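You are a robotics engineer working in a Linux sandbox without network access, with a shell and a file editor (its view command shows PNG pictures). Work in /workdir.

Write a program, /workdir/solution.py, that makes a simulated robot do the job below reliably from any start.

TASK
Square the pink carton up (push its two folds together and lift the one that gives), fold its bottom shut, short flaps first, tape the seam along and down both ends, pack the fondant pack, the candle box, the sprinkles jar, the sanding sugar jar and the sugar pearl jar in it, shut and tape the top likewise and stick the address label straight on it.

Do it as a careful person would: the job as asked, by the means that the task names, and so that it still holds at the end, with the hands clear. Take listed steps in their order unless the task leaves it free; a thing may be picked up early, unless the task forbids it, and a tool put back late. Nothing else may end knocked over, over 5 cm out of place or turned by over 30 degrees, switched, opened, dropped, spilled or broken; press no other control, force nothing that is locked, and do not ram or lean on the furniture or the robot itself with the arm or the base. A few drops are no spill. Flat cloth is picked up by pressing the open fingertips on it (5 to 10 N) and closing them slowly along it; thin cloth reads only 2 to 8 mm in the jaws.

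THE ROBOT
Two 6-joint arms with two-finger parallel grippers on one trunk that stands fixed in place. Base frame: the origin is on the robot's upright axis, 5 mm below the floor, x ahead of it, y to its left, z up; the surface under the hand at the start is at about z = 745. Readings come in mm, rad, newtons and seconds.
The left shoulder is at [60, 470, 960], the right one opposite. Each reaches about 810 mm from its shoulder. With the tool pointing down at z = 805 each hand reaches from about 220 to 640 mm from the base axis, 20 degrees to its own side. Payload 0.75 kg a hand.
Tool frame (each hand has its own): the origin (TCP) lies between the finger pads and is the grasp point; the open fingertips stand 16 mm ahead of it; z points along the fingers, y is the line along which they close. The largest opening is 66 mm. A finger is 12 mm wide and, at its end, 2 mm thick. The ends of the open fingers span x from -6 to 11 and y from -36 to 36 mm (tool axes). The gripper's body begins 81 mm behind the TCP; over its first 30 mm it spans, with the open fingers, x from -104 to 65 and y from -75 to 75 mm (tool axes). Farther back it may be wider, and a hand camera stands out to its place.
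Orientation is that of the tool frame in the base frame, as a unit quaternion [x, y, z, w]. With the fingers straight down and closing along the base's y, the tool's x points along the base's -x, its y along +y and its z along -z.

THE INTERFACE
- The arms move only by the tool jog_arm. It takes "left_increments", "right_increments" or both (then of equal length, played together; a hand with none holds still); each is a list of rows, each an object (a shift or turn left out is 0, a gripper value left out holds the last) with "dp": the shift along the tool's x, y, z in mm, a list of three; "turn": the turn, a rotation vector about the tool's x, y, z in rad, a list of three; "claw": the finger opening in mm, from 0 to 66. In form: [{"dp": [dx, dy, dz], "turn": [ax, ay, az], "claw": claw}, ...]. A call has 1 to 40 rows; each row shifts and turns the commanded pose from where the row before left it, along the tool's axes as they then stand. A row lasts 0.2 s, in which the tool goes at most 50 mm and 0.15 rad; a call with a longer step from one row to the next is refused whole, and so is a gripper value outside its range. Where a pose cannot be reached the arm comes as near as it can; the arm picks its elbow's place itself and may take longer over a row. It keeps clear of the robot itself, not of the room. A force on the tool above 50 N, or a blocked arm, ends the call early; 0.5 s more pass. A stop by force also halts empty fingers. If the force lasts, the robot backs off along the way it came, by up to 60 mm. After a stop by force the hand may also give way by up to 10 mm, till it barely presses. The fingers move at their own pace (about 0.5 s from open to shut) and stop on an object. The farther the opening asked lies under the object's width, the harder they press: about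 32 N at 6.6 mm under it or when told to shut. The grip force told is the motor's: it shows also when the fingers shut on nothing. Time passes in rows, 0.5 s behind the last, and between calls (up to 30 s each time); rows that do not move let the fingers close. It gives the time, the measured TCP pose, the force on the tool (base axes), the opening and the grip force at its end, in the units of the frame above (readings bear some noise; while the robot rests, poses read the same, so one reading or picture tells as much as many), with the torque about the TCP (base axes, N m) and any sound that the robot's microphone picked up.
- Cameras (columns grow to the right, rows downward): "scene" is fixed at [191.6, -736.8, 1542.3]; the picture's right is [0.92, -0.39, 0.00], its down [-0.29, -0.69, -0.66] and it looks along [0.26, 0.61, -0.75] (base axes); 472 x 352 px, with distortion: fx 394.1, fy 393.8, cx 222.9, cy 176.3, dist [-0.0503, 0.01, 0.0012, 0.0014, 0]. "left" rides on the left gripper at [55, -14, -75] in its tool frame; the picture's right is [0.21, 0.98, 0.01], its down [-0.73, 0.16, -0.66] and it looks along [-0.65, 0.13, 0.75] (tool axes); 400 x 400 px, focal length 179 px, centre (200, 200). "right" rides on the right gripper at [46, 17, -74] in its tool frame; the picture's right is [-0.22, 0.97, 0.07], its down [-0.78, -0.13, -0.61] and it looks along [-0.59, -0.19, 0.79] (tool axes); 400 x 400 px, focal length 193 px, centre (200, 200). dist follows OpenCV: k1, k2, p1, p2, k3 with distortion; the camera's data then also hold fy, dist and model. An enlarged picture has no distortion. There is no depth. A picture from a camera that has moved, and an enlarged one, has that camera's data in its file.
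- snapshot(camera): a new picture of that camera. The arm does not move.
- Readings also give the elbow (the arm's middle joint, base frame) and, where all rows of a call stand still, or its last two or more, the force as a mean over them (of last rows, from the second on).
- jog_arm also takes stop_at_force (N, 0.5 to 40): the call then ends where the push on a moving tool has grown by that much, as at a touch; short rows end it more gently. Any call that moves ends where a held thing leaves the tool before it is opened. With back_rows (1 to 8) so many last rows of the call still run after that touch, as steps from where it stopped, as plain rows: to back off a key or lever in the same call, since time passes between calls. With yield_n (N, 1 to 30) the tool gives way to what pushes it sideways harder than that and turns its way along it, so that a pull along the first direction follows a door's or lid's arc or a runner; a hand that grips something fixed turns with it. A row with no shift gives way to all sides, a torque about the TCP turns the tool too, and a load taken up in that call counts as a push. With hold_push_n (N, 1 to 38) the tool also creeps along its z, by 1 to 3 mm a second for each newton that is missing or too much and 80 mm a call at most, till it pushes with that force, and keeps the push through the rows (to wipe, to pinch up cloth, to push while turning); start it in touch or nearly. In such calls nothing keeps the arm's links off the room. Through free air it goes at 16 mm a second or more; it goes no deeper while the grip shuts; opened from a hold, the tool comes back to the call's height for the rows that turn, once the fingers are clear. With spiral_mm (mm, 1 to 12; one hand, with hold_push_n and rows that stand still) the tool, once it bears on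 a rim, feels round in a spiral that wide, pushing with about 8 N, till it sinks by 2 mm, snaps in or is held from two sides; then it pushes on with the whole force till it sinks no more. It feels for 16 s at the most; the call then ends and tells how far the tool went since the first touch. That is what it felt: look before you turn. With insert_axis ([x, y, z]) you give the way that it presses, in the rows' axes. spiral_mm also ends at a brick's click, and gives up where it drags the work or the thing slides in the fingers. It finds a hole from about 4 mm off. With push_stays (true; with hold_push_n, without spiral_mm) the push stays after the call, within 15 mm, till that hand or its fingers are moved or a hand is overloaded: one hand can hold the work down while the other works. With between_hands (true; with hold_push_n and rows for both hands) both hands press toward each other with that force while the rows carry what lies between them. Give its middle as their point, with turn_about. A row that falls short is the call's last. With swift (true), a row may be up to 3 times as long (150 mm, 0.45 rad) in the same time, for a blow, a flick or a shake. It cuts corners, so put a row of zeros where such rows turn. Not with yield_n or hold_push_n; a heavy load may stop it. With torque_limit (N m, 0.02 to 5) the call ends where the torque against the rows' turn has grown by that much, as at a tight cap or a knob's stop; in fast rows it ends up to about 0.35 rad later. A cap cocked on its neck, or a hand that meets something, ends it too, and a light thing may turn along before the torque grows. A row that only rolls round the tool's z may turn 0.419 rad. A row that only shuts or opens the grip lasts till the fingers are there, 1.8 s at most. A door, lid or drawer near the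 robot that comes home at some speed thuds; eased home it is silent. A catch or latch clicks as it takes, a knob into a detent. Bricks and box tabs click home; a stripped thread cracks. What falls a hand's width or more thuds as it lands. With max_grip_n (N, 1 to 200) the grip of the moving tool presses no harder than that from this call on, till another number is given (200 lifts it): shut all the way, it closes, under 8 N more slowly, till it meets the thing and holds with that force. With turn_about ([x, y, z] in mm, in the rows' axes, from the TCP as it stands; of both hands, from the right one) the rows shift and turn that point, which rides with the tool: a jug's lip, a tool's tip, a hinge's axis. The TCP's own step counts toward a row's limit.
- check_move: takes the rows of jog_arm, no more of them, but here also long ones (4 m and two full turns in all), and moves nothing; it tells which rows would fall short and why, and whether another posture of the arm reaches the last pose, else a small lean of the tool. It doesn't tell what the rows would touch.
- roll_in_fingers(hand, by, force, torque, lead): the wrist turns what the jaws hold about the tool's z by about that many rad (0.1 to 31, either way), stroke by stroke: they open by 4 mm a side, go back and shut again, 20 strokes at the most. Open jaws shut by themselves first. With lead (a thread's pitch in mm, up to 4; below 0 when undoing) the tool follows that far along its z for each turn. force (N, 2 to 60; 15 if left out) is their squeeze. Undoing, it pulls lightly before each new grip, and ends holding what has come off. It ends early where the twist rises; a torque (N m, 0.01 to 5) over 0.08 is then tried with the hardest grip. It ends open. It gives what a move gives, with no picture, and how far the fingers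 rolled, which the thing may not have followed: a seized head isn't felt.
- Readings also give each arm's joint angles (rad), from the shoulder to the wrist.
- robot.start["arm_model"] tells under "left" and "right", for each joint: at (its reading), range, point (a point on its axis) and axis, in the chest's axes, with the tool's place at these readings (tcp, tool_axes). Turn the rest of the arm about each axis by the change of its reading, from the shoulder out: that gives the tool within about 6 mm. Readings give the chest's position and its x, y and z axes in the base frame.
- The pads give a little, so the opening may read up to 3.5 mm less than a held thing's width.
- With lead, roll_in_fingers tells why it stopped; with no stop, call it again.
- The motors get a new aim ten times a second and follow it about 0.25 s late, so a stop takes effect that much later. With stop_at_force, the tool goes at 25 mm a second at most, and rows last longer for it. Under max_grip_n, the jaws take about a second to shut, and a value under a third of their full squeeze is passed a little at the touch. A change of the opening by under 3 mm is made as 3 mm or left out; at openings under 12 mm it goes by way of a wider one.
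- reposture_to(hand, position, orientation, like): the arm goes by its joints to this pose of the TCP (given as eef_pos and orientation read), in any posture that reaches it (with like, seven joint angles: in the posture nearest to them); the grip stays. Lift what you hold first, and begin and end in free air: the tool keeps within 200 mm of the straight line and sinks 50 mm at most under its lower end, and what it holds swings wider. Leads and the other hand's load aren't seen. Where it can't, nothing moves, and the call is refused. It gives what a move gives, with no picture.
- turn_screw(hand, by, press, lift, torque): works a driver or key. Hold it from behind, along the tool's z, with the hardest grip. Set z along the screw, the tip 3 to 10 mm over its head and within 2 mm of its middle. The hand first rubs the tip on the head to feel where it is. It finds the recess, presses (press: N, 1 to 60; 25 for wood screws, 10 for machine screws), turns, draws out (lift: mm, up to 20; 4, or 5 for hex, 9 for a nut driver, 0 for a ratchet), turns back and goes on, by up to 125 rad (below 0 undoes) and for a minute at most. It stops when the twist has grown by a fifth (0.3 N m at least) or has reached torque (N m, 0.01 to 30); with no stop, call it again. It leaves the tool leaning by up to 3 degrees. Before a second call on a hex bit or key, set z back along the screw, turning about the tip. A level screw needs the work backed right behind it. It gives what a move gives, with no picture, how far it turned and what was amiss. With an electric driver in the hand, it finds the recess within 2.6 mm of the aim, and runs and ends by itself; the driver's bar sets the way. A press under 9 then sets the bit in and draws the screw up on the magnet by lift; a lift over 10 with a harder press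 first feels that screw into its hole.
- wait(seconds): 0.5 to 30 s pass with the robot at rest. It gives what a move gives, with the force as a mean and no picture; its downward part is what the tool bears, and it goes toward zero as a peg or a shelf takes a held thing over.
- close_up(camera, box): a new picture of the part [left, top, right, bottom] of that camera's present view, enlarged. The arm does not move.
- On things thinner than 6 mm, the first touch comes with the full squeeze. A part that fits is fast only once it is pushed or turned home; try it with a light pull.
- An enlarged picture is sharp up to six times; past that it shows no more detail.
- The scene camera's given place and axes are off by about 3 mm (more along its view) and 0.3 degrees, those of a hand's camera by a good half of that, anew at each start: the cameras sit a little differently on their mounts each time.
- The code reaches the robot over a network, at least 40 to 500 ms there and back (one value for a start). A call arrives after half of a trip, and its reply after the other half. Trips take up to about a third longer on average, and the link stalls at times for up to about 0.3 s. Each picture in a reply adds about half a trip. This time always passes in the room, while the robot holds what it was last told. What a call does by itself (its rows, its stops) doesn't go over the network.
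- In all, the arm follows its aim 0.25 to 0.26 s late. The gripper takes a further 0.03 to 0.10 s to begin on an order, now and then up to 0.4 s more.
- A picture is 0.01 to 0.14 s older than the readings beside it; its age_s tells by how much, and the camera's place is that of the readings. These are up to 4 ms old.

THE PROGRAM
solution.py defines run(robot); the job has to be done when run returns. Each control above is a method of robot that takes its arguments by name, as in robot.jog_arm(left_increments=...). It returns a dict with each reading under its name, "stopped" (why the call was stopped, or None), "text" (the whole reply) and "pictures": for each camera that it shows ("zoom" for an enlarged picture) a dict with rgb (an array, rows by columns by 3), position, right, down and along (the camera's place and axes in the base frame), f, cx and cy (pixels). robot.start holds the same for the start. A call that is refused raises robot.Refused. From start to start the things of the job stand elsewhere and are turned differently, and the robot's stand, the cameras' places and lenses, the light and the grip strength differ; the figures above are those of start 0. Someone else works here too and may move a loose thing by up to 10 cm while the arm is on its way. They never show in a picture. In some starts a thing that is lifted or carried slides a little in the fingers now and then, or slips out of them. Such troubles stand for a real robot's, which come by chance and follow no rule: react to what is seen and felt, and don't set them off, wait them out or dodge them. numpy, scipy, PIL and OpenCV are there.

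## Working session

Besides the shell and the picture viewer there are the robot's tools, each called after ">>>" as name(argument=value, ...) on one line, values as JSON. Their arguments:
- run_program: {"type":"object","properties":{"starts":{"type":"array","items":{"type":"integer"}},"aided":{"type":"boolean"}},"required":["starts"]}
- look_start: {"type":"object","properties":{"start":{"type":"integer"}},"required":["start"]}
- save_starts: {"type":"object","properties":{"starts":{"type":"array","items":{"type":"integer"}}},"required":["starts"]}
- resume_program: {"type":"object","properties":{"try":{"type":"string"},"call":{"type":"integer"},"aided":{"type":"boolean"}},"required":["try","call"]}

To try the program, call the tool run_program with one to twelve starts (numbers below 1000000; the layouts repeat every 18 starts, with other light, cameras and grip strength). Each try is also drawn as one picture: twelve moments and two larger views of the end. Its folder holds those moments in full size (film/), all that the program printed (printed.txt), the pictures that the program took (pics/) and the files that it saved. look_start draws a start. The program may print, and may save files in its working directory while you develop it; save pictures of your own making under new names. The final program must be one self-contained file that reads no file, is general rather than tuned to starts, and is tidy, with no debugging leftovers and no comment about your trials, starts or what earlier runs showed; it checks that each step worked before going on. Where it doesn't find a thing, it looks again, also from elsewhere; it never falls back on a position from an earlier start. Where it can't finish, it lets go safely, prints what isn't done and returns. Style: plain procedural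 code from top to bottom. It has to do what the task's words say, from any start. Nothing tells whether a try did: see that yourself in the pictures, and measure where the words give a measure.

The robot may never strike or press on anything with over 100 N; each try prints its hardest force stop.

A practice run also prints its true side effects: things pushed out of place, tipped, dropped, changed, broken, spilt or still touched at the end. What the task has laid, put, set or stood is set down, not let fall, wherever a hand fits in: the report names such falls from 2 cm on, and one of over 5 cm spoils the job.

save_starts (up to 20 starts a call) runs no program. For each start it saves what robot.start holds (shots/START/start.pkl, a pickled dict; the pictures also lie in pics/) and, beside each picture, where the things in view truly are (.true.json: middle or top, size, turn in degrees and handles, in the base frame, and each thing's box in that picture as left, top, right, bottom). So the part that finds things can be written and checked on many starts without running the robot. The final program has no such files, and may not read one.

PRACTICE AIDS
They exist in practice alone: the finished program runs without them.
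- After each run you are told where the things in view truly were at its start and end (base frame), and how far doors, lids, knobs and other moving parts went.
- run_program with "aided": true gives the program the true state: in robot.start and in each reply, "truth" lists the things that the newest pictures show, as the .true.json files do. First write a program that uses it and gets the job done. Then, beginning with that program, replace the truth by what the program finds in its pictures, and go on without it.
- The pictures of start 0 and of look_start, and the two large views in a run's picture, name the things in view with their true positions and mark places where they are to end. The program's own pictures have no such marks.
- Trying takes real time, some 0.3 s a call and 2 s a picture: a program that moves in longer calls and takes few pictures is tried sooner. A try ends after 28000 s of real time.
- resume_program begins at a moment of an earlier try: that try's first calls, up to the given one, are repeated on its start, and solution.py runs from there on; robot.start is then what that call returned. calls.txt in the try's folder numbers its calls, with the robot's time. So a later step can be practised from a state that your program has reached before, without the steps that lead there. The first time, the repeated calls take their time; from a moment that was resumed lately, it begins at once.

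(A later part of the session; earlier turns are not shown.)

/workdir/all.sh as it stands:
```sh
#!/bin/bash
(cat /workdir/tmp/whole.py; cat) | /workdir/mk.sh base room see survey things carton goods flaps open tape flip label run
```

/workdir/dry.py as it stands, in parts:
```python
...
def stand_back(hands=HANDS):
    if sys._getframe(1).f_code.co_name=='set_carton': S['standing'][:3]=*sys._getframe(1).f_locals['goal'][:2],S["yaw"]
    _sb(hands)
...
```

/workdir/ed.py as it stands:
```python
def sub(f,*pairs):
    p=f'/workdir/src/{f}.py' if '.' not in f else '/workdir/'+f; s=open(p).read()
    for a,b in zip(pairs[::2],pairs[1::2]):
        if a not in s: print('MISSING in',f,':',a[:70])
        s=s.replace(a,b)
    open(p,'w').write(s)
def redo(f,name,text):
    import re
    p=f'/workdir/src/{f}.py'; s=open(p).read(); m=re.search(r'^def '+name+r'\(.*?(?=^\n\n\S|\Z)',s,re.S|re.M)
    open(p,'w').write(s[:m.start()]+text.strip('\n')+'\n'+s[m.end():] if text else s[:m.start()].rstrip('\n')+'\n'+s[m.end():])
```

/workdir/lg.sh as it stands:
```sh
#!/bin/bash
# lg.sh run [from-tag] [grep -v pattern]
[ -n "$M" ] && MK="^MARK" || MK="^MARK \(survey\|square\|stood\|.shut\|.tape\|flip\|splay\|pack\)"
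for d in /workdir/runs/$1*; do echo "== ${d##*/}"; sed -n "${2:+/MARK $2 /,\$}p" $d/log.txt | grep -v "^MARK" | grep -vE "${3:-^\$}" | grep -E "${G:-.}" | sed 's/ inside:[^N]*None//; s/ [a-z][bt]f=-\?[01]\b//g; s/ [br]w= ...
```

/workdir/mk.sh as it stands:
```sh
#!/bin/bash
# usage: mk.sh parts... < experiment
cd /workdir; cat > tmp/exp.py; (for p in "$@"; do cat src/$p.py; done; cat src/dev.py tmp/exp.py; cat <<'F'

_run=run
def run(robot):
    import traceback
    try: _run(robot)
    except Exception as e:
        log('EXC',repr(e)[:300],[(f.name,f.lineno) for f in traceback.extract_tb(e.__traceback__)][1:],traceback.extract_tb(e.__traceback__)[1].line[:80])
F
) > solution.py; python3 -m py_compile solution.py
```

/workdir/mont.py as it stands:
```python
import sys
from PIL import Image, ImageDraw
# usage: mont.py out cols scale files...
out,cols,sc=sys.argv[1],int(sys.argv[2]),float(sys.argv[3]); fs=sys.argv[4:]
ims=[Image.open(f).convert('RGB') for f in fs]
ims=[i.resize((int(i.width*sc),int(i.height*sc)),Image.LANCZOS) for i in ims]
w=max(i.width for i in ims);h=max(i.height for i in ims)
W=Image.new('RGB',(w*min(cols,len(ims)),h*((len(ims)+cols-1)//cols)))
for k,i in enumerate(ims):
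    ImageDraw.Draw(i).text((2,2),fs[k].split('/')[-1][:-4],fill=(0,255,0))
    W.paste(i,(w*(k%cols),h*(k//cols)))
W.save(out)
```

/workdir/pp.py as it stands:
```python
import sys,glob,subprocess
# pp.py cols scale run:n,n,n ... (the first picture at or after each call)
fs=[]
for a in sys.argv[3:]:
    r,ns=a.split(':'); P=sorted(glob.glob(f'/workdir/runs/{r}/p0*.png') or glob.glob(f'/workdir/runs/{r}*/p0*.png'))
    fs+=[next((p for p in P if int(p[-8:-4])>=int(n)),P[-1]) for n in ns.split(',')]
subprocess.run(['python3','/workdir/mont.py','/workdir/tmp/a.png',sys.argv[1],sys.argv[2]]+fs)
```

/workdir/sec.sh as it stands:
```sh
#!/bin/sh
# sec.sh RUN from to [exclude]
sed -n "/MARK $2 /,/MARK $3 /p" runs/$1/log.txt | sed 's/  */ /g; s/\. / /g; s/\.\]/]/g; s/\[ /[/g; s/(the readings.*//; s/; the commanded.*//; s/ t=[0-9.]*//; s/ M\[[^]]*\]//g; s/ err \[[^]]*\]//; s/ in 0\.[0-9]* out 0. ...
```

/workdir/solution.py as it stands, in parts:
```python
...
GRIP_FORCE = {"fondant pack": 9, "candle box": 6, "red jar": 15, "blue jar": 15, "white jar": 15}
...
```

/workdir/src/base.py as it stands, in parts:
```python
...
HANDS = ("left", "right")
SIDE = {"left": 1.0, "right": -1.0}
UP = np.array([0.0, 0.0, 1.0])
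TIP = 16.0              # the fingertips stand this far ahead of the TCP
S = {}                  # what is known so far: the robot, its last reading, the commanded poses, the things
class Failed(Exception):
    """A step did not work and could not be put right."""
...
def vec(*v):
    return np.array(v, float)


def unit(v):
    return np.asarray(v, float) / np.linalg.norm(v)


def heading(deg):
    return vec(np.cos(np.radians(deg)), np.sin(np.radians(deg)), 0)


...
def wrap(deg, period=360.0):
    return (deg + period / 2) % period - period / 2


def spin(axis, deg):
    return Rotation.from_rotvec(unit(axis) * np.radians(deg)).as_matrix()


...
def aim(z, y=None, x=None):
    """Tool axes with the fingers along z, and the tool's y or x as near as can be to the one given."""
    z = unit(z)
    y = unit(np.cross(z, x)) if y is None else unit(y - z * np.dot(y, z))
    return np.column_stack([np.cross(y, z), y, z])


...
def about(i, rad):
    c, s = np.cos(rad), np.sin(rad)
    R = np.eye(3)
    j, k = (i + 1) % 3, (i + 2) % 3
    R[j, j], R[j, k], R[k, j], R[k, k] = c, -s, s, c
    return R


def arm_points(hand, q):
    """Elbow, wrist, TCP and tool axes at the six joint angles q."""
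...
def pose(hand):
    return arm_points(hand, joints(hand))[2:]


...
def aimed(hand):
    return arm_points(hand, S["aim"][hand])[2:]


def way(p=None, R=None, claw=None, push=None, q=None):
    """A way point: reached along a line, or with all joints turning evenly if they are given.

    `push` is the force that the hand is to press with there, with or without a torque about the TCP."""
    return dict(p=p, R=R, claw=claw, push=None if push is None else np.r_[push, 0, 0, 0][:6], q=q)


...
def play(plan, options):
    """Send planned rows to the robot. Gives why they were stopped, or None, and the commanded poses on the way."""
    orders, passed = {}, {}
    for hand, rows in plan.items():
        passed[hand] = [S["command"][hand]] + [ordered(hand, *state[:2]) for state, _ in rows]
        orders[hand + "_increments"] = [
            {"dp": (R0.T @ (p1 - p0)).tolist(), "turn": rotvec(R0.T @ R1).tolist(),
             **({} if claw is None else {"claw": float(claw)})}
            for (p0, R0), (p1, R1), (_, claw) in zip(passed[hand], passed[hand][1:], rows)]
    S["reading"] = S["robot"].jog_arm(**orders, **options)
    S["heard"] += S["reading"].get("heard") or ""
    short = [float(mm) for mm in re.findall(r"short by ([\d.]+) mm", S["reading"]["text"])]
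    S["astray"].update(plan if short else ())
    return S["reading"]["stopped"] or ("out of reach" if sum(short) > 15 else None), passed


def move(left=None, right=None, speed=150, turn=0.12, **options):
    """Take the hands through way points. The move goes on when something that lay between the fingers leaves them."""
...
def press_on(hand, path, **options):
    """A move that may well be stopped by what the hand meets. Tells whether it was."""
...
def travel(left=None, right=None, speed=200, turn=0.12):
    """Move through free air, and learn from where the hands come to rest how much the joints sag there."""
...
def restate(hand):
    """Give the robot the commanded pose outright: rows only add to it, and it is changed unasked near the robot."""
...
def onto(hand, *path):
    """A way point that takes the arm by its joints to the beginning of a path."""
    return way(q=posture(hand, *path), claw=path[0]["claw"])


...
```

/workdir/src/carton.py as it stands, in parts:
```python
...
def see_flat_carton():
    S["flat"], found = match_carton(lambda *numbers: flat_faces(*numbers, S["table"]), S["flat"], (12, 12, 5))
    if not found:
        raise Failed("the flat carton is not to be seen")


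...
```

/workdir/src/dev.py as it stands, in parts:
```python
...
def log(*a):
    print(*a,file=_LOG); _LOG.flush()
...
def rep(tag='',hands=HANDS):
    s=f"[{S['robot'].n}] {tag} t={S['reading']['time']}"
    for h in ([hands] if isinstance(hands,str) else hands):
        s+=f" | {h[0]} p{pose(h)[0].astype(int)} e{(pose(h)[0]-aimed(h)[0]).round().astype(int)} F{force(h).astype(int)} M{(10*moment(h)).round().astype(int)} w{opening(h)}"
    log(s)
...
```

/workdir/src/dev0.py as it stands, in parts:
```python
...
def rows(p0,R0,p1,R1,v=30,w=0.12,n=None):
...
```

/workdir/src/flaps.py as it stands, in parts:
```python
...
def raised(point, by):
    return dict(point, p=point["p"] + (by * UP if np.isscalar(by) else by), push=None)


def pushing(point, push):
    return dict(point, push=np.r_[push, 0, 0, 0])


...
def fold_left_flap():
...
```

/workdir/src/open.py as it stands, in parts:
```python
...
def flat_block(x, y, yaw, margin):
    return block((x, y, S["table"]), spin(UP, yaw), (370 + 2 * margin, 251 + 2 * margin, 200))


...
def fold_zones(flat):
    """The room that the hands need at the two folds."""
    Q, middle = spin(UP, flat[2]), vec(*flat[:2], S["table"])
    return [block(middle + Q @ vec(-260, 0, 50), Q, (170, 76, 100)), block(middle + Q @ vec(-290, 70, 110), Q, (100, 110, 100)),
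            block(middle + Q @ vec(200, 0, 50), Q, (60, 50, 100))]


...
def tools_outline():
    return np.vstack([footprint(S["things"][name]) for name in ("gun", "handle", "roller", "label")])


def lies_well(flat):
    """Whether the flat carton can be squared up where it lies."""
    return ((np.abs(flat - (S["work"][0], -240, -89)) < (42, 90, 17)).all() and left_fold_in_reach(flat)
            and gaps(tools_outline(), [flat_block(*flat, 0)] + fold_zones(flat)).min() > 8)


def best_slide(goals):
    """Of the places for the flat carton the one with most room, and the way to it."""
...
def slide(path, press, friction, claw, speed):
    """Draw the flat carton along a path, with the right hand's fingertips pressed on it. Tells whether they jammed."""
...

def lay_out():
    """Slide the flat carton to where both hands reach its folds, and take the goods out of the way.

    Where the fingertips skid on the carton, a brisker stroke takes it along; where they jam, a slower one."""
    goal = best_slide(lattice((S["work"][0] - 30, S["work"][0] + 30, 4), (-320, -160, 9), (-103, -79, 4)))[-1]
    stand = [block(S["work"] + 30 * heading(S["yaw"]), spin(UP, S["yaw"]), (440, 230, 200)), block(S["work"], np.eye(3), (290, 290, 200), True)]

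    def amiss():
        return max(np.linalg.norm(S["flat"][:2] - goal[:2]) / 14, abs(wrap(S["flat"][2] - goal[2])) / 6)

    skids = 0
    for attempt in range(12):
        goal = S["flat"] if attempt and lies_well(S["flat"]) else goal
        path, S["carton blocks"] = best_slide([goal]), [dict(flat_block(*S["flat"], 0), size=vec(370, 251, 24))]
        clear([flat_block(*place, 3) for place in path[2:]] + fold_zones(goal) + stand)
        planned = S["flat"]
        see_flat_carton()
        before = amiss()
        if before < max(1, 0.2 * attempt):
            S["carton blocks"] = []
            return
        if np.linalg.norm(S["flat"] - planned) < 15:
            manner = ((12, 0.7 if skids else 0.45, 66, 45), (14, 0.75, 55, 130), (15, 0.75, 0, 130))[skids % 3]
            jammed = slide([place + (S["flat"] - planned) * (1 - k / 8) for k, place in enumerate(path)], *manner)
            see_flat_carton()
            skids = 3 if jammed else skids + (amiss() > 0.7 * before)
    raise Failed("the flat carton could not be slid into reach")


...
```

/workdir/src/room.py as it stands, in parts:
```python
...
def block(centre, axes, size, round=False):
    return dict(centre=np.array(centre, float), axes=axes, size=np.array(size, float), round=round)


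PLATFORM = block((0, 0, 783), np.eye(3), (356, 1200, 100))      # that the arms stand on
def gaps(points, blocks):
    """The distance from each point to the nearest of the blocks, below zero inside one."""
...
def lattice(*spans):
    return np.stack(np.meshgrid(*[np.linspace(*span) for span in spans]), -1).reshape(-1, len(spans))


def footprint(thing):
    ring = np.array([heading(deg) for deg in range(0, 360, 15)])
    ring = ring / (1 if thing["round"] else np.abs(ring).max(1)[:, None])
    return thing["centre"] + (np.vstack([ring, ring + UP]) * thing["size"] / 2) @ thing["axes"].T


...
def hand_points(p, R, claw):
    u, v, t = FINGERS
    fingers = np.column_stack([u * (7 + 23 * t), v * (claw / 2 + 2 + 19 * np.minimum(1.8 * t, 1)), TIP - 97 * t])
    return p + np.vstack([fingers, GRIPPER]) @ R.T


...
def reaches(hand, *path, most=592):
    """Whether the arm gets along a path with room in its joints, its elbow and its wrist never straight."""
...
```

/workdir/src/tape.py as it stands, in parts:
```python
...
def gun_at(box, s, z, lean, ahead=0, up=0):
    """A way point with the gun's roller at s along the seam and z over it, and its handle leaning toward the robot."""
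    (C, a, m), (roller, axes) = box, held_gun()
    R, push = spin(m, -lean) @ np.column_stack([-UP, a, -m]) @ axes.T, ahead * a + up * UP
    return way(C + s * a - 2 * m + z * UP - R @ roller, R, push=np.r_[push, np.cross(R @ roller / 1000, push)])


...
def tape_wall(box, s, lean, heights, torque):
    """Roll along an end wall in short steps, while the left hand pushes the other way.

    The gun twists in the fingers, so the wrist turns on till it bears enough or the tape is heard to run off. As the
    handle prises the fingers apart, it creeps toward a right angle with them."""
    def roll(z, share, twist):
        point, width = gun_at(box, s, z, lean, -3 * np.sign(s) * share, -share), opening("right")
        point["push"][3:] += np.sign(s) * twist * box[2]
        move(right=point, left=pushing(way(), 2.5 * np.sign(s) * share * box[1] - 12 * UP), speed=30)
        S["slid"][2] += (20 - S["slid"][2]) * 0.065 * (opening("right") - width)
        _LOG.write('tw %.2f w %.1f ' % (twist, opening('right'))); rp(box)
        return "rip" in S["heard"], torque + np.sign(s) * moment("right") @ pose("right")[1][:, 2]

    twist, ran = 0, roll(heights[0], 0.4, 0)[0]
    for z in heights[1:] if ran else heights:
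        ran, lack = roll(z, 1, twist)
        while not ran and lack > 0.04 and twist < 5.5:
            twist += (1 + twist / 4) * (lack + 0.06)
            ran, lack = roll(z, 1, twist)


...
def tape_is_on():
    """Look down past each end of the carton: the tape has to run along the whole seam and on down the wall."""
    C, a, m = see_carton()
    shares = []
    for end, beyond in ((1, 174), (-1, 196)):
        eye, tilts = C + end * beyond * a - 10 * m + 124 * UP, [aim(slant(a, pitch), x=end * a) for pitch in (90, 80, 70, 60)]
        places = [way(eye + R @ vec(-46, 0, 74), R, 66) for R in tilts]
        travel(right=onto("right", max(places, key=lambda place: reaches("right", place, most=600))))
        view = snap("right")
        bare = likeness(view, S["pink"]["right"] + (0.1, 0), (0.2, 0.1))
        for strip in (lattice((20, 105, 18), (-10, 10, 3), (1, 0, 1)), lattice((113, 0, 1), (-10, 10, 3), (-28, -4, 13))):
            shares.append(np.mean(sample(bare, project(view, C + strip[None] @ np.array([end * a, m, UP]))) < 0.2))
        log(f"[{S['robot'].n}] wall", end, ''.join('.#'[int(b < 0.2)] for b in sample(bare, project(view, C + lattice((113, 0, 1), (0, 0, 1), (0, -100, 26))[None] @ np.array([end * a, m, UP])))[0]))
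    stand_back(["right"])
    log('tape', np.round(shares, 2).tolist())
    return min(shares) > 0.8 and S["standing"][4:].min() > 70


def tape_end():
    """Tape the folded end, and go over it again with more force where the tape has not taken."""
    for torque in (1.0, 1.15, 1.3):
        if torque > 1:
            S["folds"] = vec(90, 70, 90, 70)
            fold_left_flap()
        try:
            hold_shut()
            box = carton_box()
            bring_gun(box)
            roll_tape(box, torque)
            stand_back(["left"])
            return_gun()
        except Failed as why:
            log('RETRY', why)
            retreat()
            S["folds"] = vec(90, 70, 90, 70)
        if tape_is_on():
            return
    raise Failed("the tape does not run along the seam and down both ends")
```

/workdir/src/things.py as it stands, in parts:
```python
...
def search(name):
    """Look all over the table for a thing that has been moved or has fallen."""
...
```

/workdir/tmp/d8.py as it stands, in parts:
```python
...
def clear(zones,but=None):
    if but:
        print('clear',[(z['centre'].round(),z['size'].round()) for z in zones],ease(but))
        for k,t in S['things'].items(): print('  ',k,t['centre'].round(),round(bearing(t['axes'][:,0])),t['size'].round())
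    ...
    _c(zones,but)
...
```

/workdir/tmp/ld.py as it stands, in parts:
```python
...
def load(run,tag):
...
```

```bash
cd /workdir && sed -n '/MARK pre call 660/,/MARK anchor call 692/p' runs/144_start71/log.txt | sed 's/  */ /g; s/\. / /g; s/TRUE.*//; s/moved \[[^]]*\]//; s/skew.*//' | tr '\n' ' ' | sed 's/tw /\ntw /g' | cut -c1-600; echo; sed -n '/MARK anchor call 692/,/MARK cut call 722/p' runs/144_start71/log.txt | sed 's/  */ /g; s/\. / /g; s/TRUE.*//; s/moved \[[^]]*\]//; s/skew.*//' | tr '\n' ' ' | sed 's/tw /\ntw /g' | cut -c1-300 | tail -4; echo; grep -c "snap, rip" runs/14[24]_*/log.txt | grep -v ":0"; python3 pp.py 3 0.9 144_start71:731,947,678
```

```text
MARK pre call 660 t 1168.7 02:52:20 
tw 0.00 w 21.9 [662]  Mz -0.29  roller [126.3 -3.7 -47.3] in hand [-5 4 1.] [ 2.5 -19 -1 ] lean -7.0  
tw 0.00 w 22.3 [664]  Mz -0.63  roller [126.6 0.4 -49 ] in hand [-6 11 1.] [ 3.5 -19.1 -2.9] lean -5.4  
tw 0.43 w 23.2 [666]  Mz -0.63  roller [125.7 5.2 -52.8] in hand [-10 22 6.] [ 2.7 -17.3 -6 ] lean -5.6  
tw 0.91 w 24.2 [668]  Mz -0.69  roller [125.4 9.8 -57.8] in hand [-14 33 14.] [ -1 -15.4 -9.9] lean -5.5  
tw 1.36 w 24.8 [670]  Mz -0.75  roller [125.9 9.7 -58.7] in hand [-14 42 16.] [ -0.6 -14.8 -12.3] lean -5.6   [671] heard: rip 
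tw 1.77 w 25.5 [672]  Mz -0.95  roller [127.4 8.6 -59.7] in hand [-15 50 18.] [ -0.8 -13.9 -14.6] lean -5.6  
tw 1.77 w 25.8 [674]  Mz -0.93  roller [127.6 10.2 -50.8] in hand [-16 51 22.] [ -3 -13.1 -15.3] lean -5.5  
tw 1.95 w 26.0 [676]  Mz -0.97  roller [127.5 9.6 -50.8] in hand [-16 55 24.] [ -2.7 -12.5 -16.2] lean -5.5   [677] heard: snap, rip 
tw 1.95 w 26.0 [678]  Mz -0.86  roller [126.3 9.5 -40.4] in hand [-16 55 24.] [ -3.3 -12.3 -16.1] lean -5.9   [679] heard: rip 
tw 1.95 w 26.2 [680]  Mz -0.73  roller [127.4 8.4 -29.8] in hand [-16 56 24.] [ -1.9 -12.5 -16.5] lean -5.6  [683] restate right [ 2 -57 -14 10 10 6] [ 1 -49 -13 11 8 5] [685]  Mz 0.16  roller [127.4 10.7 22.1] in hand [-19 1 26.] [ -1.3 -12.1 -0.4] lean -5.2  [686] held gun [-5.1 -2.5 8.7] err [ 4.6 -0.7 -0.8] 30  [687] heard: snap, rip, rip [688]  Mz 0.28  roller [38.3 -0.9 17.1] in hand [-17 -3 26.] [ -3.3 -12.5 0.4] lean -0.3  [692]  Mz 0.28  roller [37.9 -5.1 17.1] in hand [-16 -3 22.] [ 2 -12.7 0.7] lean -0.2  MARK anchor call 692 t 1202.0 02:53:18 

tw 2.00 w 26.0 [713]  Mz 0.83  roller [-126.5 -3.1 -37.5] in hand [ -6 -55 40.] [ 1.6 -7.7 16 ] lean 52.6   [714] heard: rip 
tw 2.35 w 26.7 [715]  Mz 1.05  roller [-127.6 -1.8 -37.8] in hand [ -4 -61 42.] [ 1.8 -7.2 17.5] lean 52.9  
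tw 2.35 w 26.7 [717]  Mz 1.06  roller [-128.3 1.4 -44.6] in hand [ -3 -62 41.] [ 1.6 -7.3 18.1] lean 52.3  
tw 2.35 w 26.9 [719]  Mz 0.98  roller [-127.8 1.7 -53.1] in hand [ -3 -63 41.] [ 2.4 -7.2 18.5] lean 52.5   [720] heard: snap, rip, snap [721]  Mz 0.04  roller [-196.2 8.5 56.6] in hand [-27 -4 47.] [-2 -6.4 1 ] lean -0.9  MARK cut call 722 t 1240.3 02:54:19 

runs/142_start45/log.txt:1
runs/144_start56/log.txt:2
runs/144_start60/log.txt:1
runs/144_start71/log.txt:8
```

View /workdir/tmp/a.png

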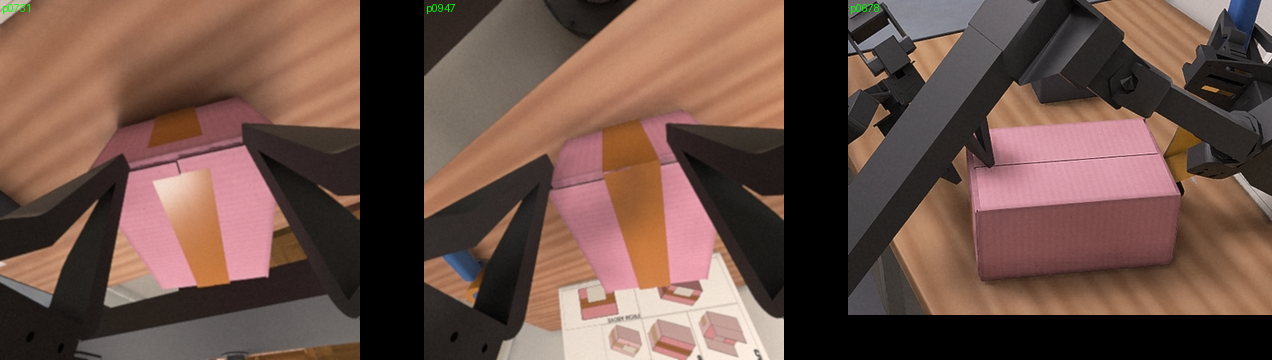

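```bash
cd /workdir && cat > tmp/t6.py <<'E'
import glob,re,os
for d in sorted(glob.glob('/workdir/runs/1[34]*_start*')):
    try: t=open(d+'/log.txt').read()
    except: continue
    for k,seg in enumerate(re.findall(r'MARK pre(.*?)MARK anchor',t,re.S)):
        s=''
        for l in seg.split('\n'):
            m=re.search(r'Mz (\S+).*roller \[(.*?)\] in hand \[(.*?)\].*lean (\S+)',l)
            if m:
                p=[float(x) for x in m[2].split()]
                if p[0]>100 and p[2]<5: s+=' %d/%d'%(-100*float(m[1]),-p[2]); lean=m[4]
                elif p[0]>100: s+=' up%d,%d'%(p[0],p[2])
            if 'heard' in l: s+=' '+''.join(w.strip()[0].upper() for w in l.split('heard:')[1].split(','))
        print(os.path.basename(d).replace('start',''),k,lean,s[-95:])
E
python3 tmp/t6.py | tail -44
```

```text
135_29 0 -6.7  33/42 76/42 R 86/43 59/33 R 92/33 82/26 97/25 R 89/15 up132,27 RR
135_29 1 -5.7  38/40 79/42 R 82/43 64/36 92/37 86/38 93/39 91/39 99/39 R 94/31 99/19 up128,24 RR
135_34 0 -6.6  36/44 77/45 R 89/46 56/37 92/38 88/38 86/38 89/40 96/39 R 87/31 86/18 105/19 up131,22 RR
135_34 1 -6.1 9/42 81/43 R 76/45 75/37 87/39 84/39 87/40 95/41 102/41 73/32 R 124/32 87/20 120/18 up125,25 RR
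135_35 0 -6.5  45/43 R 109/43 R 100/34 97/22 R 84/10 up135,26 RR
135_5 0 -6.9  49/44 R 108/45 82/36 R 117/35 102/25 R 103/12 up139,24 RR
135_5 1 -6.9  46/43 R 103/42 102/35 R 99/23 R 103/12 up135,27 RR
142_36 0 -6.9  63/43 R 104/42 70/32 R 112/33 112/25 R 104/13 up135,27 RR
142_36 1 -6.3  48/42 R 96/42 R 96/35 93/24 101/24 R 95/9 up135,26 RR
142_40 0 -7.2  34/43 R 90/44 74/34 R 112/32 92/24 100/22 R 104/11 up138,24 RR
142_40 1 -7.0  49/40 R 89/41 R 88/32 96/22 R 75/9 up138,30 RR
142_43 0 -7.0  47/41 R 84/41 R 84/34 83/22 97/23 83/10 R 96/9 up135,26 RR
142_43 1 -6.9  35/45 R 93/46 91/39 98/39 R 90/26 90/16 102/16 up135,26 RR
142_45 0 -7.8  28/49 60/50 57/51 66/55 70/56 80/56 91/57 98/59 85/51 110/51 R 99/40 R 95/29 up128,19 SRR
142_48 0 -7.0  R 62/43 R 104/33 85/22 122/20 R 114/11 up132,24 RR
142_48 1 -7.0  R 64/42 R 115/32 113/22 R 105/9 up134,29 RR
142_49 0 -6.6  R 54/42 R 93/32 91/20 105/21 R 101/10 up135,26 RR
142_49 1 -6.5  R 53/42 112/32 112/22 R 109/11 up137,32 RR
142_50 0 -7.4  R 62/39 110/30 99/19 R 94/6 up135,30 RR
142_50 1 -7.0  56/36 R 114/36 R 122/28 107/17 R 111/4 up137,31 RR
144_55 0 -7.2  37/44 81/45 R 82/46 68/36 90/36 88/35 96/36 R 92/29 89/16 R 98/14 up134,21 RR
144_55 1 -5.7  42/43 81/43 R 86/45 78/39 87/40 97/40 R 86/30 95/21 88/19 100/21 up127,23 RR
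144_56 0 -7.8  27/44 67/47 73/52 67/54 77/55 81/56 83/58 98/58 81/48 R 104/46 103/38 R 92/22 up131,18 RR
144_56 1 -7.1  33/49 61/52 70/55 77/58 84/59 102/60 103/62 112/61 114/51 R 94/40 R 104/27 up129,18 RR
144_56 2 -7.0  31/45 61/48 66/51 66/53 80/55 R 82/56 68/46 SR 105/47 92/37 103/38 R 103/25 up129,20 RR
144_57 0 -6.7  R 55/41 R 99/32 80/21 103/21 R 93/9 up136,26 RR
144_57 1 -5.6  R 59/41 R 100/33 100/25 R 100/13 up141,30 RR
144_60 0 -6.8  62/44 108/45 88/33 111/33 106/23 104/11 up136,24
144_60 1 -8.9  43/44 94/44 114/44 R 108/36 R 67/23 68/11 R 117/11 up147,22 RR
144_60 2 -7.3  43/44 R 104/44 R 92/35 101/25 R 100/13 up138,26 RR
144_62 0 -5.8  46/40 R 97/41 R 89/31 94/21 95/17 108/17 R 98/8 up132,26 RR
144_62 1 -5.7  45/41 R 98/41 R 96/32 97/22 R 96/10 up133,29 RR
144_63 0 -6.9  R 55/43 R 100/34 86/24 102/23 R 93/11 up142,25 RR
144_63 1 -6.3  46/39 R 103/39 R 104/30 101/19 R 94/8 up141,33 RR
144_64 0 -7.9  41/44 R 87/44 62/35 R 105/35 93/25 101/25 R 100/12 up147,23 RR
144_65 0 -7.1  46/43 70/45 73/48 78/50 74/47 R 81/47 66/41 102/41 R 100/32 88/20 110/18 up129,28 RR
144_69 0 -6.1  42/42 R 93/43 R 78/33 88/21 98/22 R 100/9 up135,26 RR
144_69 1 -5.6  50/42 R 102/41 108/36 R 104/23 R 109/10 up133,27 RR
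144_70 0 -6.4  R 79/43 R 93/34 98/23 R 91/11 up135,24 RR
144_70 1 -6.1  48/42 R 100/42 105/35 R 101/24 R 102/13 up137,26 RR
144_71 0 -7.4  33/44 57/46 62/50 62/52 71/54 84/54 83/55 102/55 R 100/47 96/37 R 89/24 up130,16 RR
144_71 1 -5.6  28/47 63/49 63/52 69/57 75/58 R 95/59 93/50 97/50 SR 86/40 R 73/29 up127,22 SRR
144_71 2 -6.1  26/47 60/49 62/53 74/57 R 93/62 83/49 R 108/49 SR 99/41 R 94/29 up129,17 SRR
144_71 3 -6.6  26/43 60/45 64/51 R 71/54 71/44 SR 105/46 100/38 130/38 R 123/27 up131,20 SRR
```

```bash
cd /workdir && grep -h "^tape\|wall" runs/144_start56/log.txt runs/144_start60/log.txt | cut -c1-60; cat > tmp/t7.py <<'E'
import glob,re,os
for d in sorted(glob.glob('/workdir/runs/14*_start*')):
    try: t=open(d+'/log.txt').read()
    except: continue
    for k,(seg,res) in enumerate(re.findall(r'MARK anchor(.*?)MARK cut.*?wall -1 (\S+)',t,re.S)):
        s=''
        for l in seg.split('\n'):
            m=re.search(r'Mz (\S+).*roller \[(.*?)\] in hand \[(.*?)\].*lean (\S+)',l)
            if m:
                p=[float(x) for x in m[2].split()]
                if p[2]<5: s+=' %d/%d'%(100*float(m[1]),-p[2])
            if 'heard' in l: s+=' '+''.join(w.strip()[0].upper() for w in l.split('heard:')[1].split(','))
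        print(os.path.basename(d).replace('start',''),k,res[:18],s[-90:])
E
python3 tmp/t7.py | tail -30
```

```text
[273] wall 1 #################.........
[275] wall -1 ..........#####...........
tape [1.0, 1.0, 1.0, 0.0]
[391] wall 1 #################.........
[393] wall -1 ################..........
tape [1.0, 1.0, 1.0, 1.0]
[831] wall 1 .#########################
[833] wall -1 ##########################
tape [1.0, 1.0, 1.0, 1.0]
[219] wall 1 ..........................
[221] wall -1 ..........................
tape [0.04, 0.0, 0.43, 0.03]
[339] wall 1 ################..........
[341] wall -1 #################.........
tape [1.0, 1.0, 1.0, 1.0]
[774] wall 1 ##########################
[776] wall -1 ##########################
tape [0.98, 1.0, 1.0, 1.0]
142_48 0 ###############...  RRR 45/17 R 81/19 128/30 R 113/38 110/48 S
142_48 1 ##################  RRR 46/9 R 78/10 R 132/21 127/31 R 125/40 S
142_49 0 .###############..  RRR 43/16 61/17 R 84/20 103/33 R 97/42 102/51 S
142_49 1 ##################  RRR 44/7 R 59/12 R 113/22 119/30 R 118/40 S
142_50 0 ################..  RRR 43/13 R 66/13 125/22 117/34 R 118/43 S
142_50 1 ##################  RRR 45/5 R 76/9 R 118/20 130/29 R 112/38 S
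144_55 0 ###############...  RRR 39/20 53/20 77/20 85/22 88/23 92/22 94/23 99/24 81/37 R 111/38 100/43 86/52 119/53 S
144_55 1 ##################  RRR 45/12 39/10 69/12 89/15 86/16 90/16 96/16 90/17 96/17 R 97/28 99/34 94/43 R 107/44 S
144_56 0 ..........#####...  RRR 44/24 38/21 62/26 69/28 75/30 91/30 83/28 98/28 85/40 102/39 95/47 105/46 SR 102/56 S
144_56 1 ################.. R 41/23 38/21 66/27 75/28 82/29 91/29 108/28 R 101/28 91/39 R 112/38 98/46 127/46 114/53 S
144_56 2 ##################  RRR 48/20 43/20 66/25 70/28 71/29 89/29 84/29 98/28 61/36 99/38 73/43 R 106/44 113/46 S
144_57 0 ###############...  RRR 44/16 54/20 R 86/22 98/31 R 100/40 97/52 S
144_57 1 ##################  RRR 45/11 57/12 R 96/14 R 104/25 103/35 R 99/43 S
144_60 0 ..................  37/15 53/13 R 93/15 112/27 96/36 105/45 S
144_60 1 #################.  RRR 42/16 55/19 R 80/19 111/32 R 101/41 91/51 122/50 S
144_60 2 ##################  RRR R 49/8 77/12 104/14 R 122/25 R 122/36 117/45 SRS
144_62 0 ###############...  RRR 45/21 55/21 R 86/21 93/35 105/35 R 94/42 90/52 119/52 S
144_62 1 ##################  RRR 43/13 59/13 R 94/14 R 103/26 103/36 100/45 S
144_63 0 ###########.......  RRR 39/15 59/14 R 81/15 98/25 100/36 103/44 S
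144_63 1 ##################  RRR 38/9 43/11 R 81/11 96/23 104/31 R 103/40 S
144_64 0 ###########.......  RRR 45/14 69/17 R 95/20 100/32 102/40 98/49 S
144_65 0 ###############...  RRR 42/19 49/17 67/23 79/25 76/22 87/22 99/22 89/35 102/36 88/43 R 108/44 97/51 S
144_69 0 ###############...  RRR 45/17 55/17 R 92/19 100/30 R 97/37 97/49 S
144_69 1 ##################  RRR 44/12 61/16 R 102/15 110/27 R 111/36 113/46 S
144_70 0 ###############...  RRR 34/16 R 61/17 105/28 R 92/36 93/46 112/47 S
144_70 1 ##################  RRR 43/14 53/13 R 92/13 R 104/22 107/33 R 107/43 S
144_71 0 ################.. 9/22 40/19 56/24 66/25 69/27 84/26 92/27 91/25 104/25 87/40 106/39 R 100/48 92/57 103/58 S
144_71 1 ##################  RRR 46/20 38/18 66/21 71/24 73/26 78/27 89/27 90/27 97/26 83/37 R 105/37 106/44 98/53 SRS
144_71 2 ################## 50/19 33/12 62/17 63/19 78/20 85/21 100/21 108/22 R 115/21 101/33 123/33 R 127/39 119/47 S
144_71 3 ##################  RRR 44/19 38/15 62/23 68/24 83/26 R 98/25 91/35 R 119/36 109/45 133/44 SR 136/49 S
```

```bash
cd /workdir && sh sec.sh 144_start59 survey square "seen\|grip\|put\|shift" | sed 's/\.0//g' | awk '!/^slide/ || ++c<4' | uniq -f1 | head -50
```

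```text
MARK survey call 39 t 62.7 02:34:10
slide 8 14 [[471, -319, -129], [388, -360, -108], [385, -320, -87]]
[83] carton [471 -319 -129] 2
[85] press | r p[449 -346 766] e[-1 -2 1] F[-2 -2 19] w65.8
[86] slid | r p[385 -345 765] e[-2 8 0] F[-8 -3 8] w65.5
[92] carton [469 -294 -136] 2
slide 34 17 [[469, -294, -136], [387, -347, -111], [385, -320, -87]]
[95] carton [470 -294 -136] 2
[97] press | r p[448 -312 766] e[-2 0 1] F[-5 0 20] w54.6
 [98] stopped in row 10 (right hand): the force on the tool passed its limit at 50 N 
[99] slid | r p[384 -366 765] e[-1 -3 0] F[-6 -3 9] w52.1
[105] carton [432 -297 -121] 2 in 0.75 out 0.21 [18 6 8]
[105] carton [454 -309 -148] 2
[110] press | r p[425 -325 766] e[-1 0 1] F[0 1 20] w65.7
[111] slid | r p[392 -348 765] e[4 5 0] F[-8 -8 10] w65.9
[117] carton [430 -291 -122] 2 in 0.74 out 0.21 [15 6 9]
[117] carton [456 -306 -149] 2
[122] press | r p[431 -321 765] e[0 -1 1] F[-2 -2 20] w55
[123] slid | r p[392 -333 765] e[5 14 0] F[-7 -3 3] w55
[129] carton [443 -294 -124] 2 in 0.79 out 0.23 [21 10 9]
[129] carton [443 -297 -146] 2
[134] press | r p[442 -298 766] e[-1 -2 1] F[0 0 21] w0
 [135] stopped in row 14 (right hand): the force on the tool passed its limit at 50 N 
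[136] slid | r p[377 -332 766] e[-1 0 0] F[-2 -1 7] w0
[142] carton [382 -322 -129] 2 in 0.86 out 0.14 [29 9 13]
[142] carton [387 -327 -144] 2
[147] press | r p[359 -346 766] e[0 0 1] F[-2 -1 20] w65.7
[148] slid | r p[398 -356 772] e[11 -4 7] F[-7 -1 1] w65.8
[154] carton [386 -321 -127] 2 in 0.85 out 0.18 [25 9 11]
[154] carton [393 -328 -146] 2
[159] press | r p[369 -343 766] e[-1 1 1] F[0 0 23] w54.5
[160] slid | r p[386 -349 766] e[-1 -2 1] F[17 0 12] w56.3
[166] carton [380 -326 -141] 2
[171] press | r p[379 -325 766] e[-1 1 1] F[-1 0 20] w0
 [172] stopped in row 8 (right hand): the force on the tool passed its limit at 54 N 
[173] slid | r p[338 -322 766] e[0 0 0] F[0 0 6] w0.1
[179] carton [341 -323 -137] 2
[184] press | r p[315 -345 766] e[-1 0 1] F[-1 0 26] w65.2
[185] slid | r p[390 -360 766] e[2 -7 1] F[-11 3 13] w64.7
[191] carton [373 -373 -134] 2
[196] press | r p[354 -394 766] e[0 -1 1] F[-2 0 23] w54.7
[197] slid | r p[391 -368 767] e[4 -21 2] F[-4 2 1] w54.9
[203] carton [396 -323 -129] 2
[208] press | r p[396 -323 766] e[0 0 1] F[0 0 24] w0
 [209] stopped in row 9 (right hand): the force on the tool passed its limit at 50 N 
[210] slid | r p[357 -356 766] e[-1 -1 0] F[-2 -1 6] w0
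[216] carton [365 -354 -127] 2
[221] press | r p[344 -381 766] e[0 -1 1] F[-1 -1 22] w65.7
 [222] stopped in row 13 (right hand): the force on the tool passed its limit at 50 N 
[223] slid | r p[321 -375 766] e[-1 -1 0] F[-4 -1 7] w65.9
```

```bash
cd /workdir && cat > tmp/e.py <<'E'
from ed import *
redo('open','slide','''def slide(path):
    """Draw the flat carton along a path, with the right hand's fingertips pressed on it. Tells whether they jammed."""
    def on_carton(x, y, yaw):
        return way(vec(x, y, S["table"] + 11 + TIP) + 33 * heading(yaw), aim(-UP, x=heading(yaw)), 66, -9 * UP)

    ways = [on_carton(*place) for place in path + [path[-1] + (0, 0, np.clip(path[-1][2] - path[0][2], -2, 2))]]
    drags = [0.45 * step / (np.linalg.norm(step) + 0.5) for step in np.gradient([point["p"] for point in ways], axis=0)]
    travel(right=[onto("right", raised(ways[0], 110), *ways), raised(ways[0], 20)])
    move(right=[raised(ways[0], 0), ways[0]], speed=50)
    jammed = press_on("right", [pushing(point, 12 * (drag - UP)) for point, drag in zip(ways, drags[:1] + drags)], speed=45, turn=0.05, hold_push_n=9)
    rep('slid', 'right')
    move(right=[way(aimed("right")[0] + up * UP) for up in (0, 0, 110)], speed=70)
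    restate("right")
    stand_back(["right"])
    return jammed


def amiss(flat, goal):
    return np.linalg.norm(np.r_[flat[:2] - goal[:2], 2.3 * wrap(flat[2] - goal[2])])


def pushed(flat, spot, step):
    """The flat carton's place when a fingertip at that spot of its edge has gone a step on."""
    arm = spot - vec(*flat[:2], spot[2])
    turn = np.cross(arm, step)[2] / (110 ** 2 + arm @ arm)
    return np.r_[(spot + step - about(2, turn) @ arm)[:2], flat[2] + np.degrees(turn)]


def nudges(goal):
    """Pushes at the flat carton's edges, first those that take it nearest to the goal: the spot, a step, the carton's path."""
    Q, tools, found = spin(UP, S["flat"][2]), tools_outline(), []
    edges = ([(vec(s, 126 * side, 0), -90 * side) for s, side in lattice((-150, 150, 7), (-1, 1, 2))]
             + [(vec(186 * side, t, 0), 90 + 90 * side) for t, side in lattice((-90, 90, 5), (-1, 1, 2))])

    def cost(flat):
        room = min(gaps(tools, [flat_block(*flat, 0)]).min(), gaps(footprint(flat_block(*flat, 0))[:24], [S["things"]["leaflet"]]).min())
        return amiss(flat, goal) + 4 * max(10 - room, 0)

    for spot, inward in edges:
        for skew in (-25, 0, 25):
            start, step, path = vec(*S["flat"][:2], S["table"] + 1) + Q @ spot, 10 * Q @ heading(inward + skew), [S["flat"]]
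            while len(path) < 13 and abs(skew + path[0][2] - path[-1][2]) < 35:
                path.append(pushed(path[-1], start + (len(path) - 1) * step, step))
                if cost(path[-1]) > cost(path[-2]):
                    del path[-1]
                    break
            found.append((start, step, path))
    return sorted(found, key=lambda nudge: cost(nudge[2][-1]))


def best_nudge(goal):
    """The best push at an edge that a hand has room for: the hand, its way points and the carton's path."""
    fixed = [thing for name, thing in S["things"].items() if name not in GRIP_FORCE] + [PLATFORM]
    for start, step, path in nudges(goal):
        for hand in HANDS[::-1]:
            for roll, lean in lattice((0, 270, 4), (0, 0.5, 2)):
                R = aim(lean * unit(vec(start[0] - 60, start[1] - 470 * SIDE[hand], 0)) - UP, x=spin(UP, roll) @ step)
                ways = [way(start + k * step + up * UP - TIP * R[:, 2], R, 0) for k, up in
                        ((-2.2, 130), (-2.2, 12), (-2, 0), (len(path) - 1, 0), (len(path) - 2.5, 8), (len(path) - 2.5, 130))]
                if min(gaps(hand_points(w["p"], R, 0), fixed).min() for w in ways) > 10 and reaches(hand, *ways):
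                    return hand, ways, path
    raise Failed("no edge of the flat carton is in reach")


def nudge(hand, ways):
    travel(**{hand: [onto(hand, *ways), ways[1]]})
    travel(**{hand: ways[2]}, speed=30)
    press_on(hand, ways[3:4] * 2, speed=40)
    rep('nudged', hand)
    move(**{hand: ways[4:]}, speed=80)
    stand_back([hand])
''')
redo('open','lay_out','''def lay_out():
    """Slide the flat carton to where both hands reach its folds, and take the goods out of the way.

    Where the fingertips skid or jam on the carton, it is pushed along by its edges."""
    goal = best_slide(lattice((S["work"][0] - 30, S["work"][0] + 30, 4), (-320, -160, 9), (-103, -79, 4)))[-1]
    stand = [block(S["work"] + 30 * heading(S["yaw"]), spin(UP, S["yaw"]), (440, 230, 200)), block(S["work"], np.eye(3), (290, 290, 200), True)]
    for attempt in range(14):
        goal = S["flat"] if attempt and lies_well(S["flat"]) else goal
        hand, ways, path = best_nudge(goal) if S.get("skids") else ("right", [], best_slide([goal]))
        planned, S["carton blocks"] = S["flat"], [dict(flat_block(*S["flat"], 0), size=vec(370, 251, 24))]
        clear([flat_block(*place, 3 + 9 * bool(ways)) for place in path[2:]] + fold_zones(goal) + stand
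              + [block(w["p"], np.eye(3), (100, 100, 200), True) for w in ways[2:3]])
        see_flat_carton()
        before = amiss(S["flat"], goal)
        if before < max(16, 2.5 * attempt):
            S["carton blocks"] = []
            return
        if amiss(S["flat"], planned) < 15:
            jammed = nudge(hand, ways) if ways else slide([place + (S["flat"] - planned) * (1 - k / 8) for k, place in enumerate(path)])
            S["flat"] = path[-1]
            log('goal', goal, 'meant', path[-1])
            see_flat_carton()
            S["skids"] = S.get("skids") or jammed or amiss(S["flat"], goal) > 0.6 * before
    raise Failed("the flat carton could not be slid into reach")
''')
sub('tape','gun_at(box, s, z, lean, -3 * np.sign(s) * share, -share)','gun_at(box, s, z + min(7 * twist, 16) * (s > 0), lean, -3 * np.sign(s) * share, -share)',
'''The gun twists in the fingers, so the wrist turns on till it bears enough or the tape is heard to run off. As the
    handle prises the fingers apart, it creeps toward a right angle with them."""''',
'''The gun twists in the fingers, so the wrist turns on till it bears enough or the tape is heard to run off; at the
    far end the roller sinks with that. As the handle prises the fingers apart, it creeps toward a right angle with them."""''',
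'''    for torque in (1.0, 1.15, 1.3):
        if torque > 1:
            S["folds"] = vec(90, 70, 90, 70)
            fold_left_flap()
        try:
''','''    for again, torque in enumerate((1.12, 1.25, 1.35, 1.35)):
        try:
            if again:
                S["folds"] = vec(90, 70, 90, 70)
                fold_left_flap()
''','''    shares = []
    for end''','''    if S["standing"][[5, 7]].min() < 70:
        return False
    shares = []
    for end''','return min(shares) > 0.8 and S["standing"][4:].min() > 70','return min(shares) > 0.8')
sub('base','''    return S["reading"]["stopped"] or ("out of reach" if sum(short) > 15 else None), passed''',
'''    off = max(np.linalg.norm(pose(hand)[0] - arm_points(hand, rows[-1][0][0])[2]) for hand, rows in plan.items())
    return S["reading"]["stopped"] or ("out of reach" if min(sum(short), off) > 15 else None), passed''')
E
PYTHONPATH=. python3 tmp/e.py; echo "def run(robot): dev_from(robot,'144_start59','survey'); tried('square','square')" | ./all.sh; cat > tmp/t8.py <<'E'
exec(open('/workdir/tmp/ld.py').read())
log=lambda *a:None
seen=set(); rng=np.random.default_rng(0)
for d in sorted(glob.glob('/workdir/runs/14*_start*'))[::-1]:
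    k=int(d.split('start')[1])%18
    if k in seen or not os.path.exists(d+'/state_survey.pkl'): continue
    seen.add(k); S.update(pickle.load(open(f'{d}/state_survey.pkl','rb'))[1])
    goal = best_slide(lattice((S["work"][0] - 30, S["work"][0] + 30, 4), (-320, -160, 9), (-103, -79, 4)))[-1]
    s=''; t0=_time.process_time()
    for i in range(14):
        if i and lies_well(S['flat']) or amiss(S['flat'],goal)<max(16,2.5*i): break
        try: hand,ways,path=best_nudge(goal)
        except Failed as e: s+=str(e); break
        room=min(gaps(tools_outline(),[flat_block(*p,0)]).min() for p in path)
        s+=f' {amiss(S["flat"],goal):.0f}{hand[0]}{len(path)-1}({room:.0f})'; S['flat']=path[-1]+rng.normal(size=3)*(5,5,2)
    print(k,i,s,round((_time.process_time()-t0)/max(i,1),1))
E
python3 -W ignore tmp/t8.py
```

```text
17 2  43r4(23) 21r2(22) 0.1
16 1  30r4(54) 0.1
15 2  84r6(30) 38r5(55) 0.1
11 1  28r3(44) 0.1
10 1  56r3(44) 0.3
9 1  50r5(53) 0.1
8 2  130r8(53) 61r6(53) 0.1
6 2  135r12(24) 21r2(12) 0.1
5 2  129r12(12) 44r5(37) 0.1
3 3  54r6(74) 20r2(66) 20r2(74) 0.1
2 3  76r5(26) 56r4(38) 48r6(40) 0.2
1 1  50r5(14) 0.1
14 2  125r8(78) 78r8(28) 0.2
13 1  132r12(23) 0.1
12 10  264r12(12) 229r12(59) 177r7(11) 151r6(21) 120r6(16) 94r5(21) 77r5(23) 54r5(34) 48r5(28) 28r3(22) 0.1
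7 1  38r5(58) 0.1
4 2  89r8(-2) 50r5(22) 0.2
0 1  101r12(65) 0.1
```

```bash
cd /workdir && cat > tmp/e.py <<'E'
from ed import *
sub('open','if S.get("skids") else','if S.get("skids") and amiss(S["flat"], goal) > 12 else')
E
PYTHONPATH=. python3 tmp/e.py; echo "def run(robot): dev_from(robot,'144_start59','survey'); tried('square','square')" | ./all.sh
```

```text
(no output)
```

>>> resume_program(try="144_start59", call=39, aided=true)

```text
start 59: the program ran to its end; ended at 270 s after 103 calls; force stops 0; side effects: none; picture: runs/145_start59/film.png
truly, at the start (base frame, mm): fondant pack middle [351.0, 80.0, 756.0], turned 67.0 degrees; pink carton inside top [488.0, -233.0, 820.0], turned -129.0 degrees; candle box middle [327.0, -70.0, 753.0], turned -95.0 degrees; sprinkles jar middle [473.0, -67.0, 778.0], turned -144.0 degrees; sanding sugar jar middle [361.0, 177.0, 778.0], turned -167.0 degrees; sugar pearl jar middle [435.0, 39.0, 778.0], turned 125.0 degrees; address label middle [580.0, -49.0, 817.0], turned -101.0 degrees; pink carton back bottom flap middle [359.0, -322.0, 752.0], turned to 0.0 degrees (shut 90.0, open 0.0); pink carton right bottom flap middle [340.0, -352.0, 746.0], turned to -0.0 degrees (shut 90.0, open 0.0); pink carton front bottom flap middle [454.0, -205.0, 743.0], turned to 0.0 degrees (shut 90.0, open 0.0); pink carton left bottom flap middle [479.0, -180.0, 750.0], turned to 0.0 degrees (shut 90.0, open 0.0); pink carton back wall middle [428.0, -378.0, 752.0], turned to 178.0 degrees (shut 90.0, open 0.0); pink carton right wall middle [406.0, -405.0, 746.0], turned to 2.0 degrees (shut 90.0, open 0.0); pink carton left wall middle [545.0, -234.0, 750.0], turned to 2.0 degrees (shut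 90.0, open 0.0); pink carton back top flap middle [498.0, -434.0, 752.0], turned to 0.0 degrees (shut 90.0, open 0.0); pink carton right top flap middle [472.0, -458.0, 746.0], turned to -0.0 degrees (shut 90.0, open 0.0)
truly, at the end (base frame, mm): pink carton middle [388.0, -276.0, 743.0], turned -83.0 degrees; fondant pack middle [351.0, 80.0, 756.0], turned 67.0 degrees; pink carton inside top [344.0, -281.0, 820.0], turned -83.0 degrees; candle box middle [469.0, 225.0, 753.0], turned -58.0 degrees; sprinkles jar middle [446.0, 124.0, 778.0], turned 109.0 degrees; sanding sugar jar middle [361.0, 177.0, 778.0], turned -167.0 degrees; sugar pearl jar middle [322.0, 243.0, 778.0], turned 110.0 degrees; address label middle [580.0, -49.0, 817.0], turned -101.0 degrees; pink carton back bottom flap middle [301.0, -293.0, 897.0], turned to 0.4 degrees (shut 90.0, open 0.0); pink carton back wall middle [389.0, -283.0, 897.0], turned to 92.8 degrees (shut 90.0, open 0.0); pink carton right bottom flap middle [317.0, -401.0, 820.0], turned to 0.0 degrees (shut 90.0, open 0.0); pink carton right wall middle [402.0, -391.0, 820.0], turned to 87.2 degrees (shut 90.0, open 0.0); pink carton back top flap middle [477.0, -273.0, 897.0], turned to 0.0 degrees (shut 90.0, open 0.0); pink carton left bottom flap middle [291.0, -178.0, 820.0], turned to 0.0 degrees (shut 90.0, open 0.0); pink carton front bottom flap middle [300.0, -286.0, 744.0], turned to 0.5 degrees (shut 90.0, open 0.0); pink carton right top flap middle [486.0, -381.0, 820.0], turned to 0.0 degrees (shut 90.0, open 0.0)
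truly, parts that move: pink carton back bottom flap turns from 90 (shut) to 0 (open) degrees: 0 at the start, 0 to 0.4 on the way, 0.4 at the end; pink carton right bottom flap turns from 90 (shut) to 0 (open) degrees: -0 at the start, -0 to -0 on the way, 0 at the end; pink carton front bottom flap turns from 90 (shut) to 0 (open) degrees: 0 at the start, 0 to 0.5 on the way, 0.5 at the end; pink carton left bottom flap turns from 90 (shut) to 0 (open) degrees: 0 at the start, 0 to 0 on the way, 0 at the end; pink carton back wall turns from 90 (shut) to 0 (open) degrees: 178 at the start, 45 to 178 on the way, 92.8 at the end; pink carton right wall turns from 90 (shut) to 0 (open) degrees: 2 at the start, 2 to 135 on the way, 87.2 at the end; pink carton left wall turns from 90 (shut) to 0 (open) degrees: 2 at the start, 2 to 135 on the way, 87.2 at the end; pink carton back top flap turns from 90 (shut) to 0 (open) degrees: 0 at the start, 0 to 0 on the way, 0 at the end
```

```bash
cd /workdir && ./lg.sh 145 | grep -v "seen\|grip\|put\|shift\|restate" | cut -c1-140
```

```text
== 145_start59
slide 8.0 14.0 [[471.0, -319.0, -129.0], [388.0, -360.0, -108.0], [385.0, -320.0, -87.0]]
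slide 8.0 14.0 [[471.0, -319.0, -129.0], [388.0, -360.0, -108.0], [385.0, -320.0, -87.0]]
[83] carton [471 -319 -129] err [-0.3 0.2 0.3] 2 in 0.92 out 0.00 [69 75 79]
[86] slid | r p[387 -345 766] e[0 7 1] F[-6 -4 4] w65.9
goal [385 -320 -87] meant [385 -320 -87]
[92] carton [470 -308 -132] err [-0.2 0 0.4] 2 in 0.91 out 0.00 [64 71 76]
[95] carton [470 -308 -132] err [-0.2 0 0.3] 2 in 0.91 out 0.00 [65 71 76]
[98] nudged | r p[574 -209 754] e[7 -7 1] F[12 3 -2] w0.0
goal [385 -320 -87] meant [406.9 -302 -108.7]
[103] carton [415 -308 -103] err [-0.5 0 0.2] 2 in 0.91 out 0.00 [76 78 79]
[106] carton [415 -308 -103] err [-0.5 0 0.2] 2 in 0.91 out 0.00 [77 79 79]
[109] nudged | r p[503 -179 755] e[7 -2 2] F[10 4 -3] w0.0
goal [385 -320 -87] meant [376.9 -324.1 -89.9]
[114] carton [387 -332 -84] err [-0.8 -0.5 0.5] 2 in 0.92 out 0.00 [77 62 75]
[117] carton [387 -332 -84] err [-0.7 -0.5 0.5] 2 in 0.92 out 0.00 [77 61 75]
at 8.446715219218163
push 12 355
[130] TRUE lw=34 carton:[384 -253 743] y-84 t0
[131] 100 | l p[363 -136 747] e[-1 -1 -2] F[5 -1 -4] w0.0 | r p[388 -313 910] e[4 -4 4] F[-8 -13 9] w65.9
[132] TRUE lw=100 carton:[385 -258 745] y-84 t1
[135] 135 | l p[351 -16 936] e[0 1 -4] F[7 -9 -2] w0.0 | r p[376 -240 866] e[-3 24 6] F[-1 8 18] w65.0
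[136] TRUE lw=135 carton:[385 -267 743] y-84 t0
[142] carton [383 -278 -83 88] err [-0.7 -2 0.2] 87 in 0.86 out 0.01 [75 52 53]
END ok
square=142 
```

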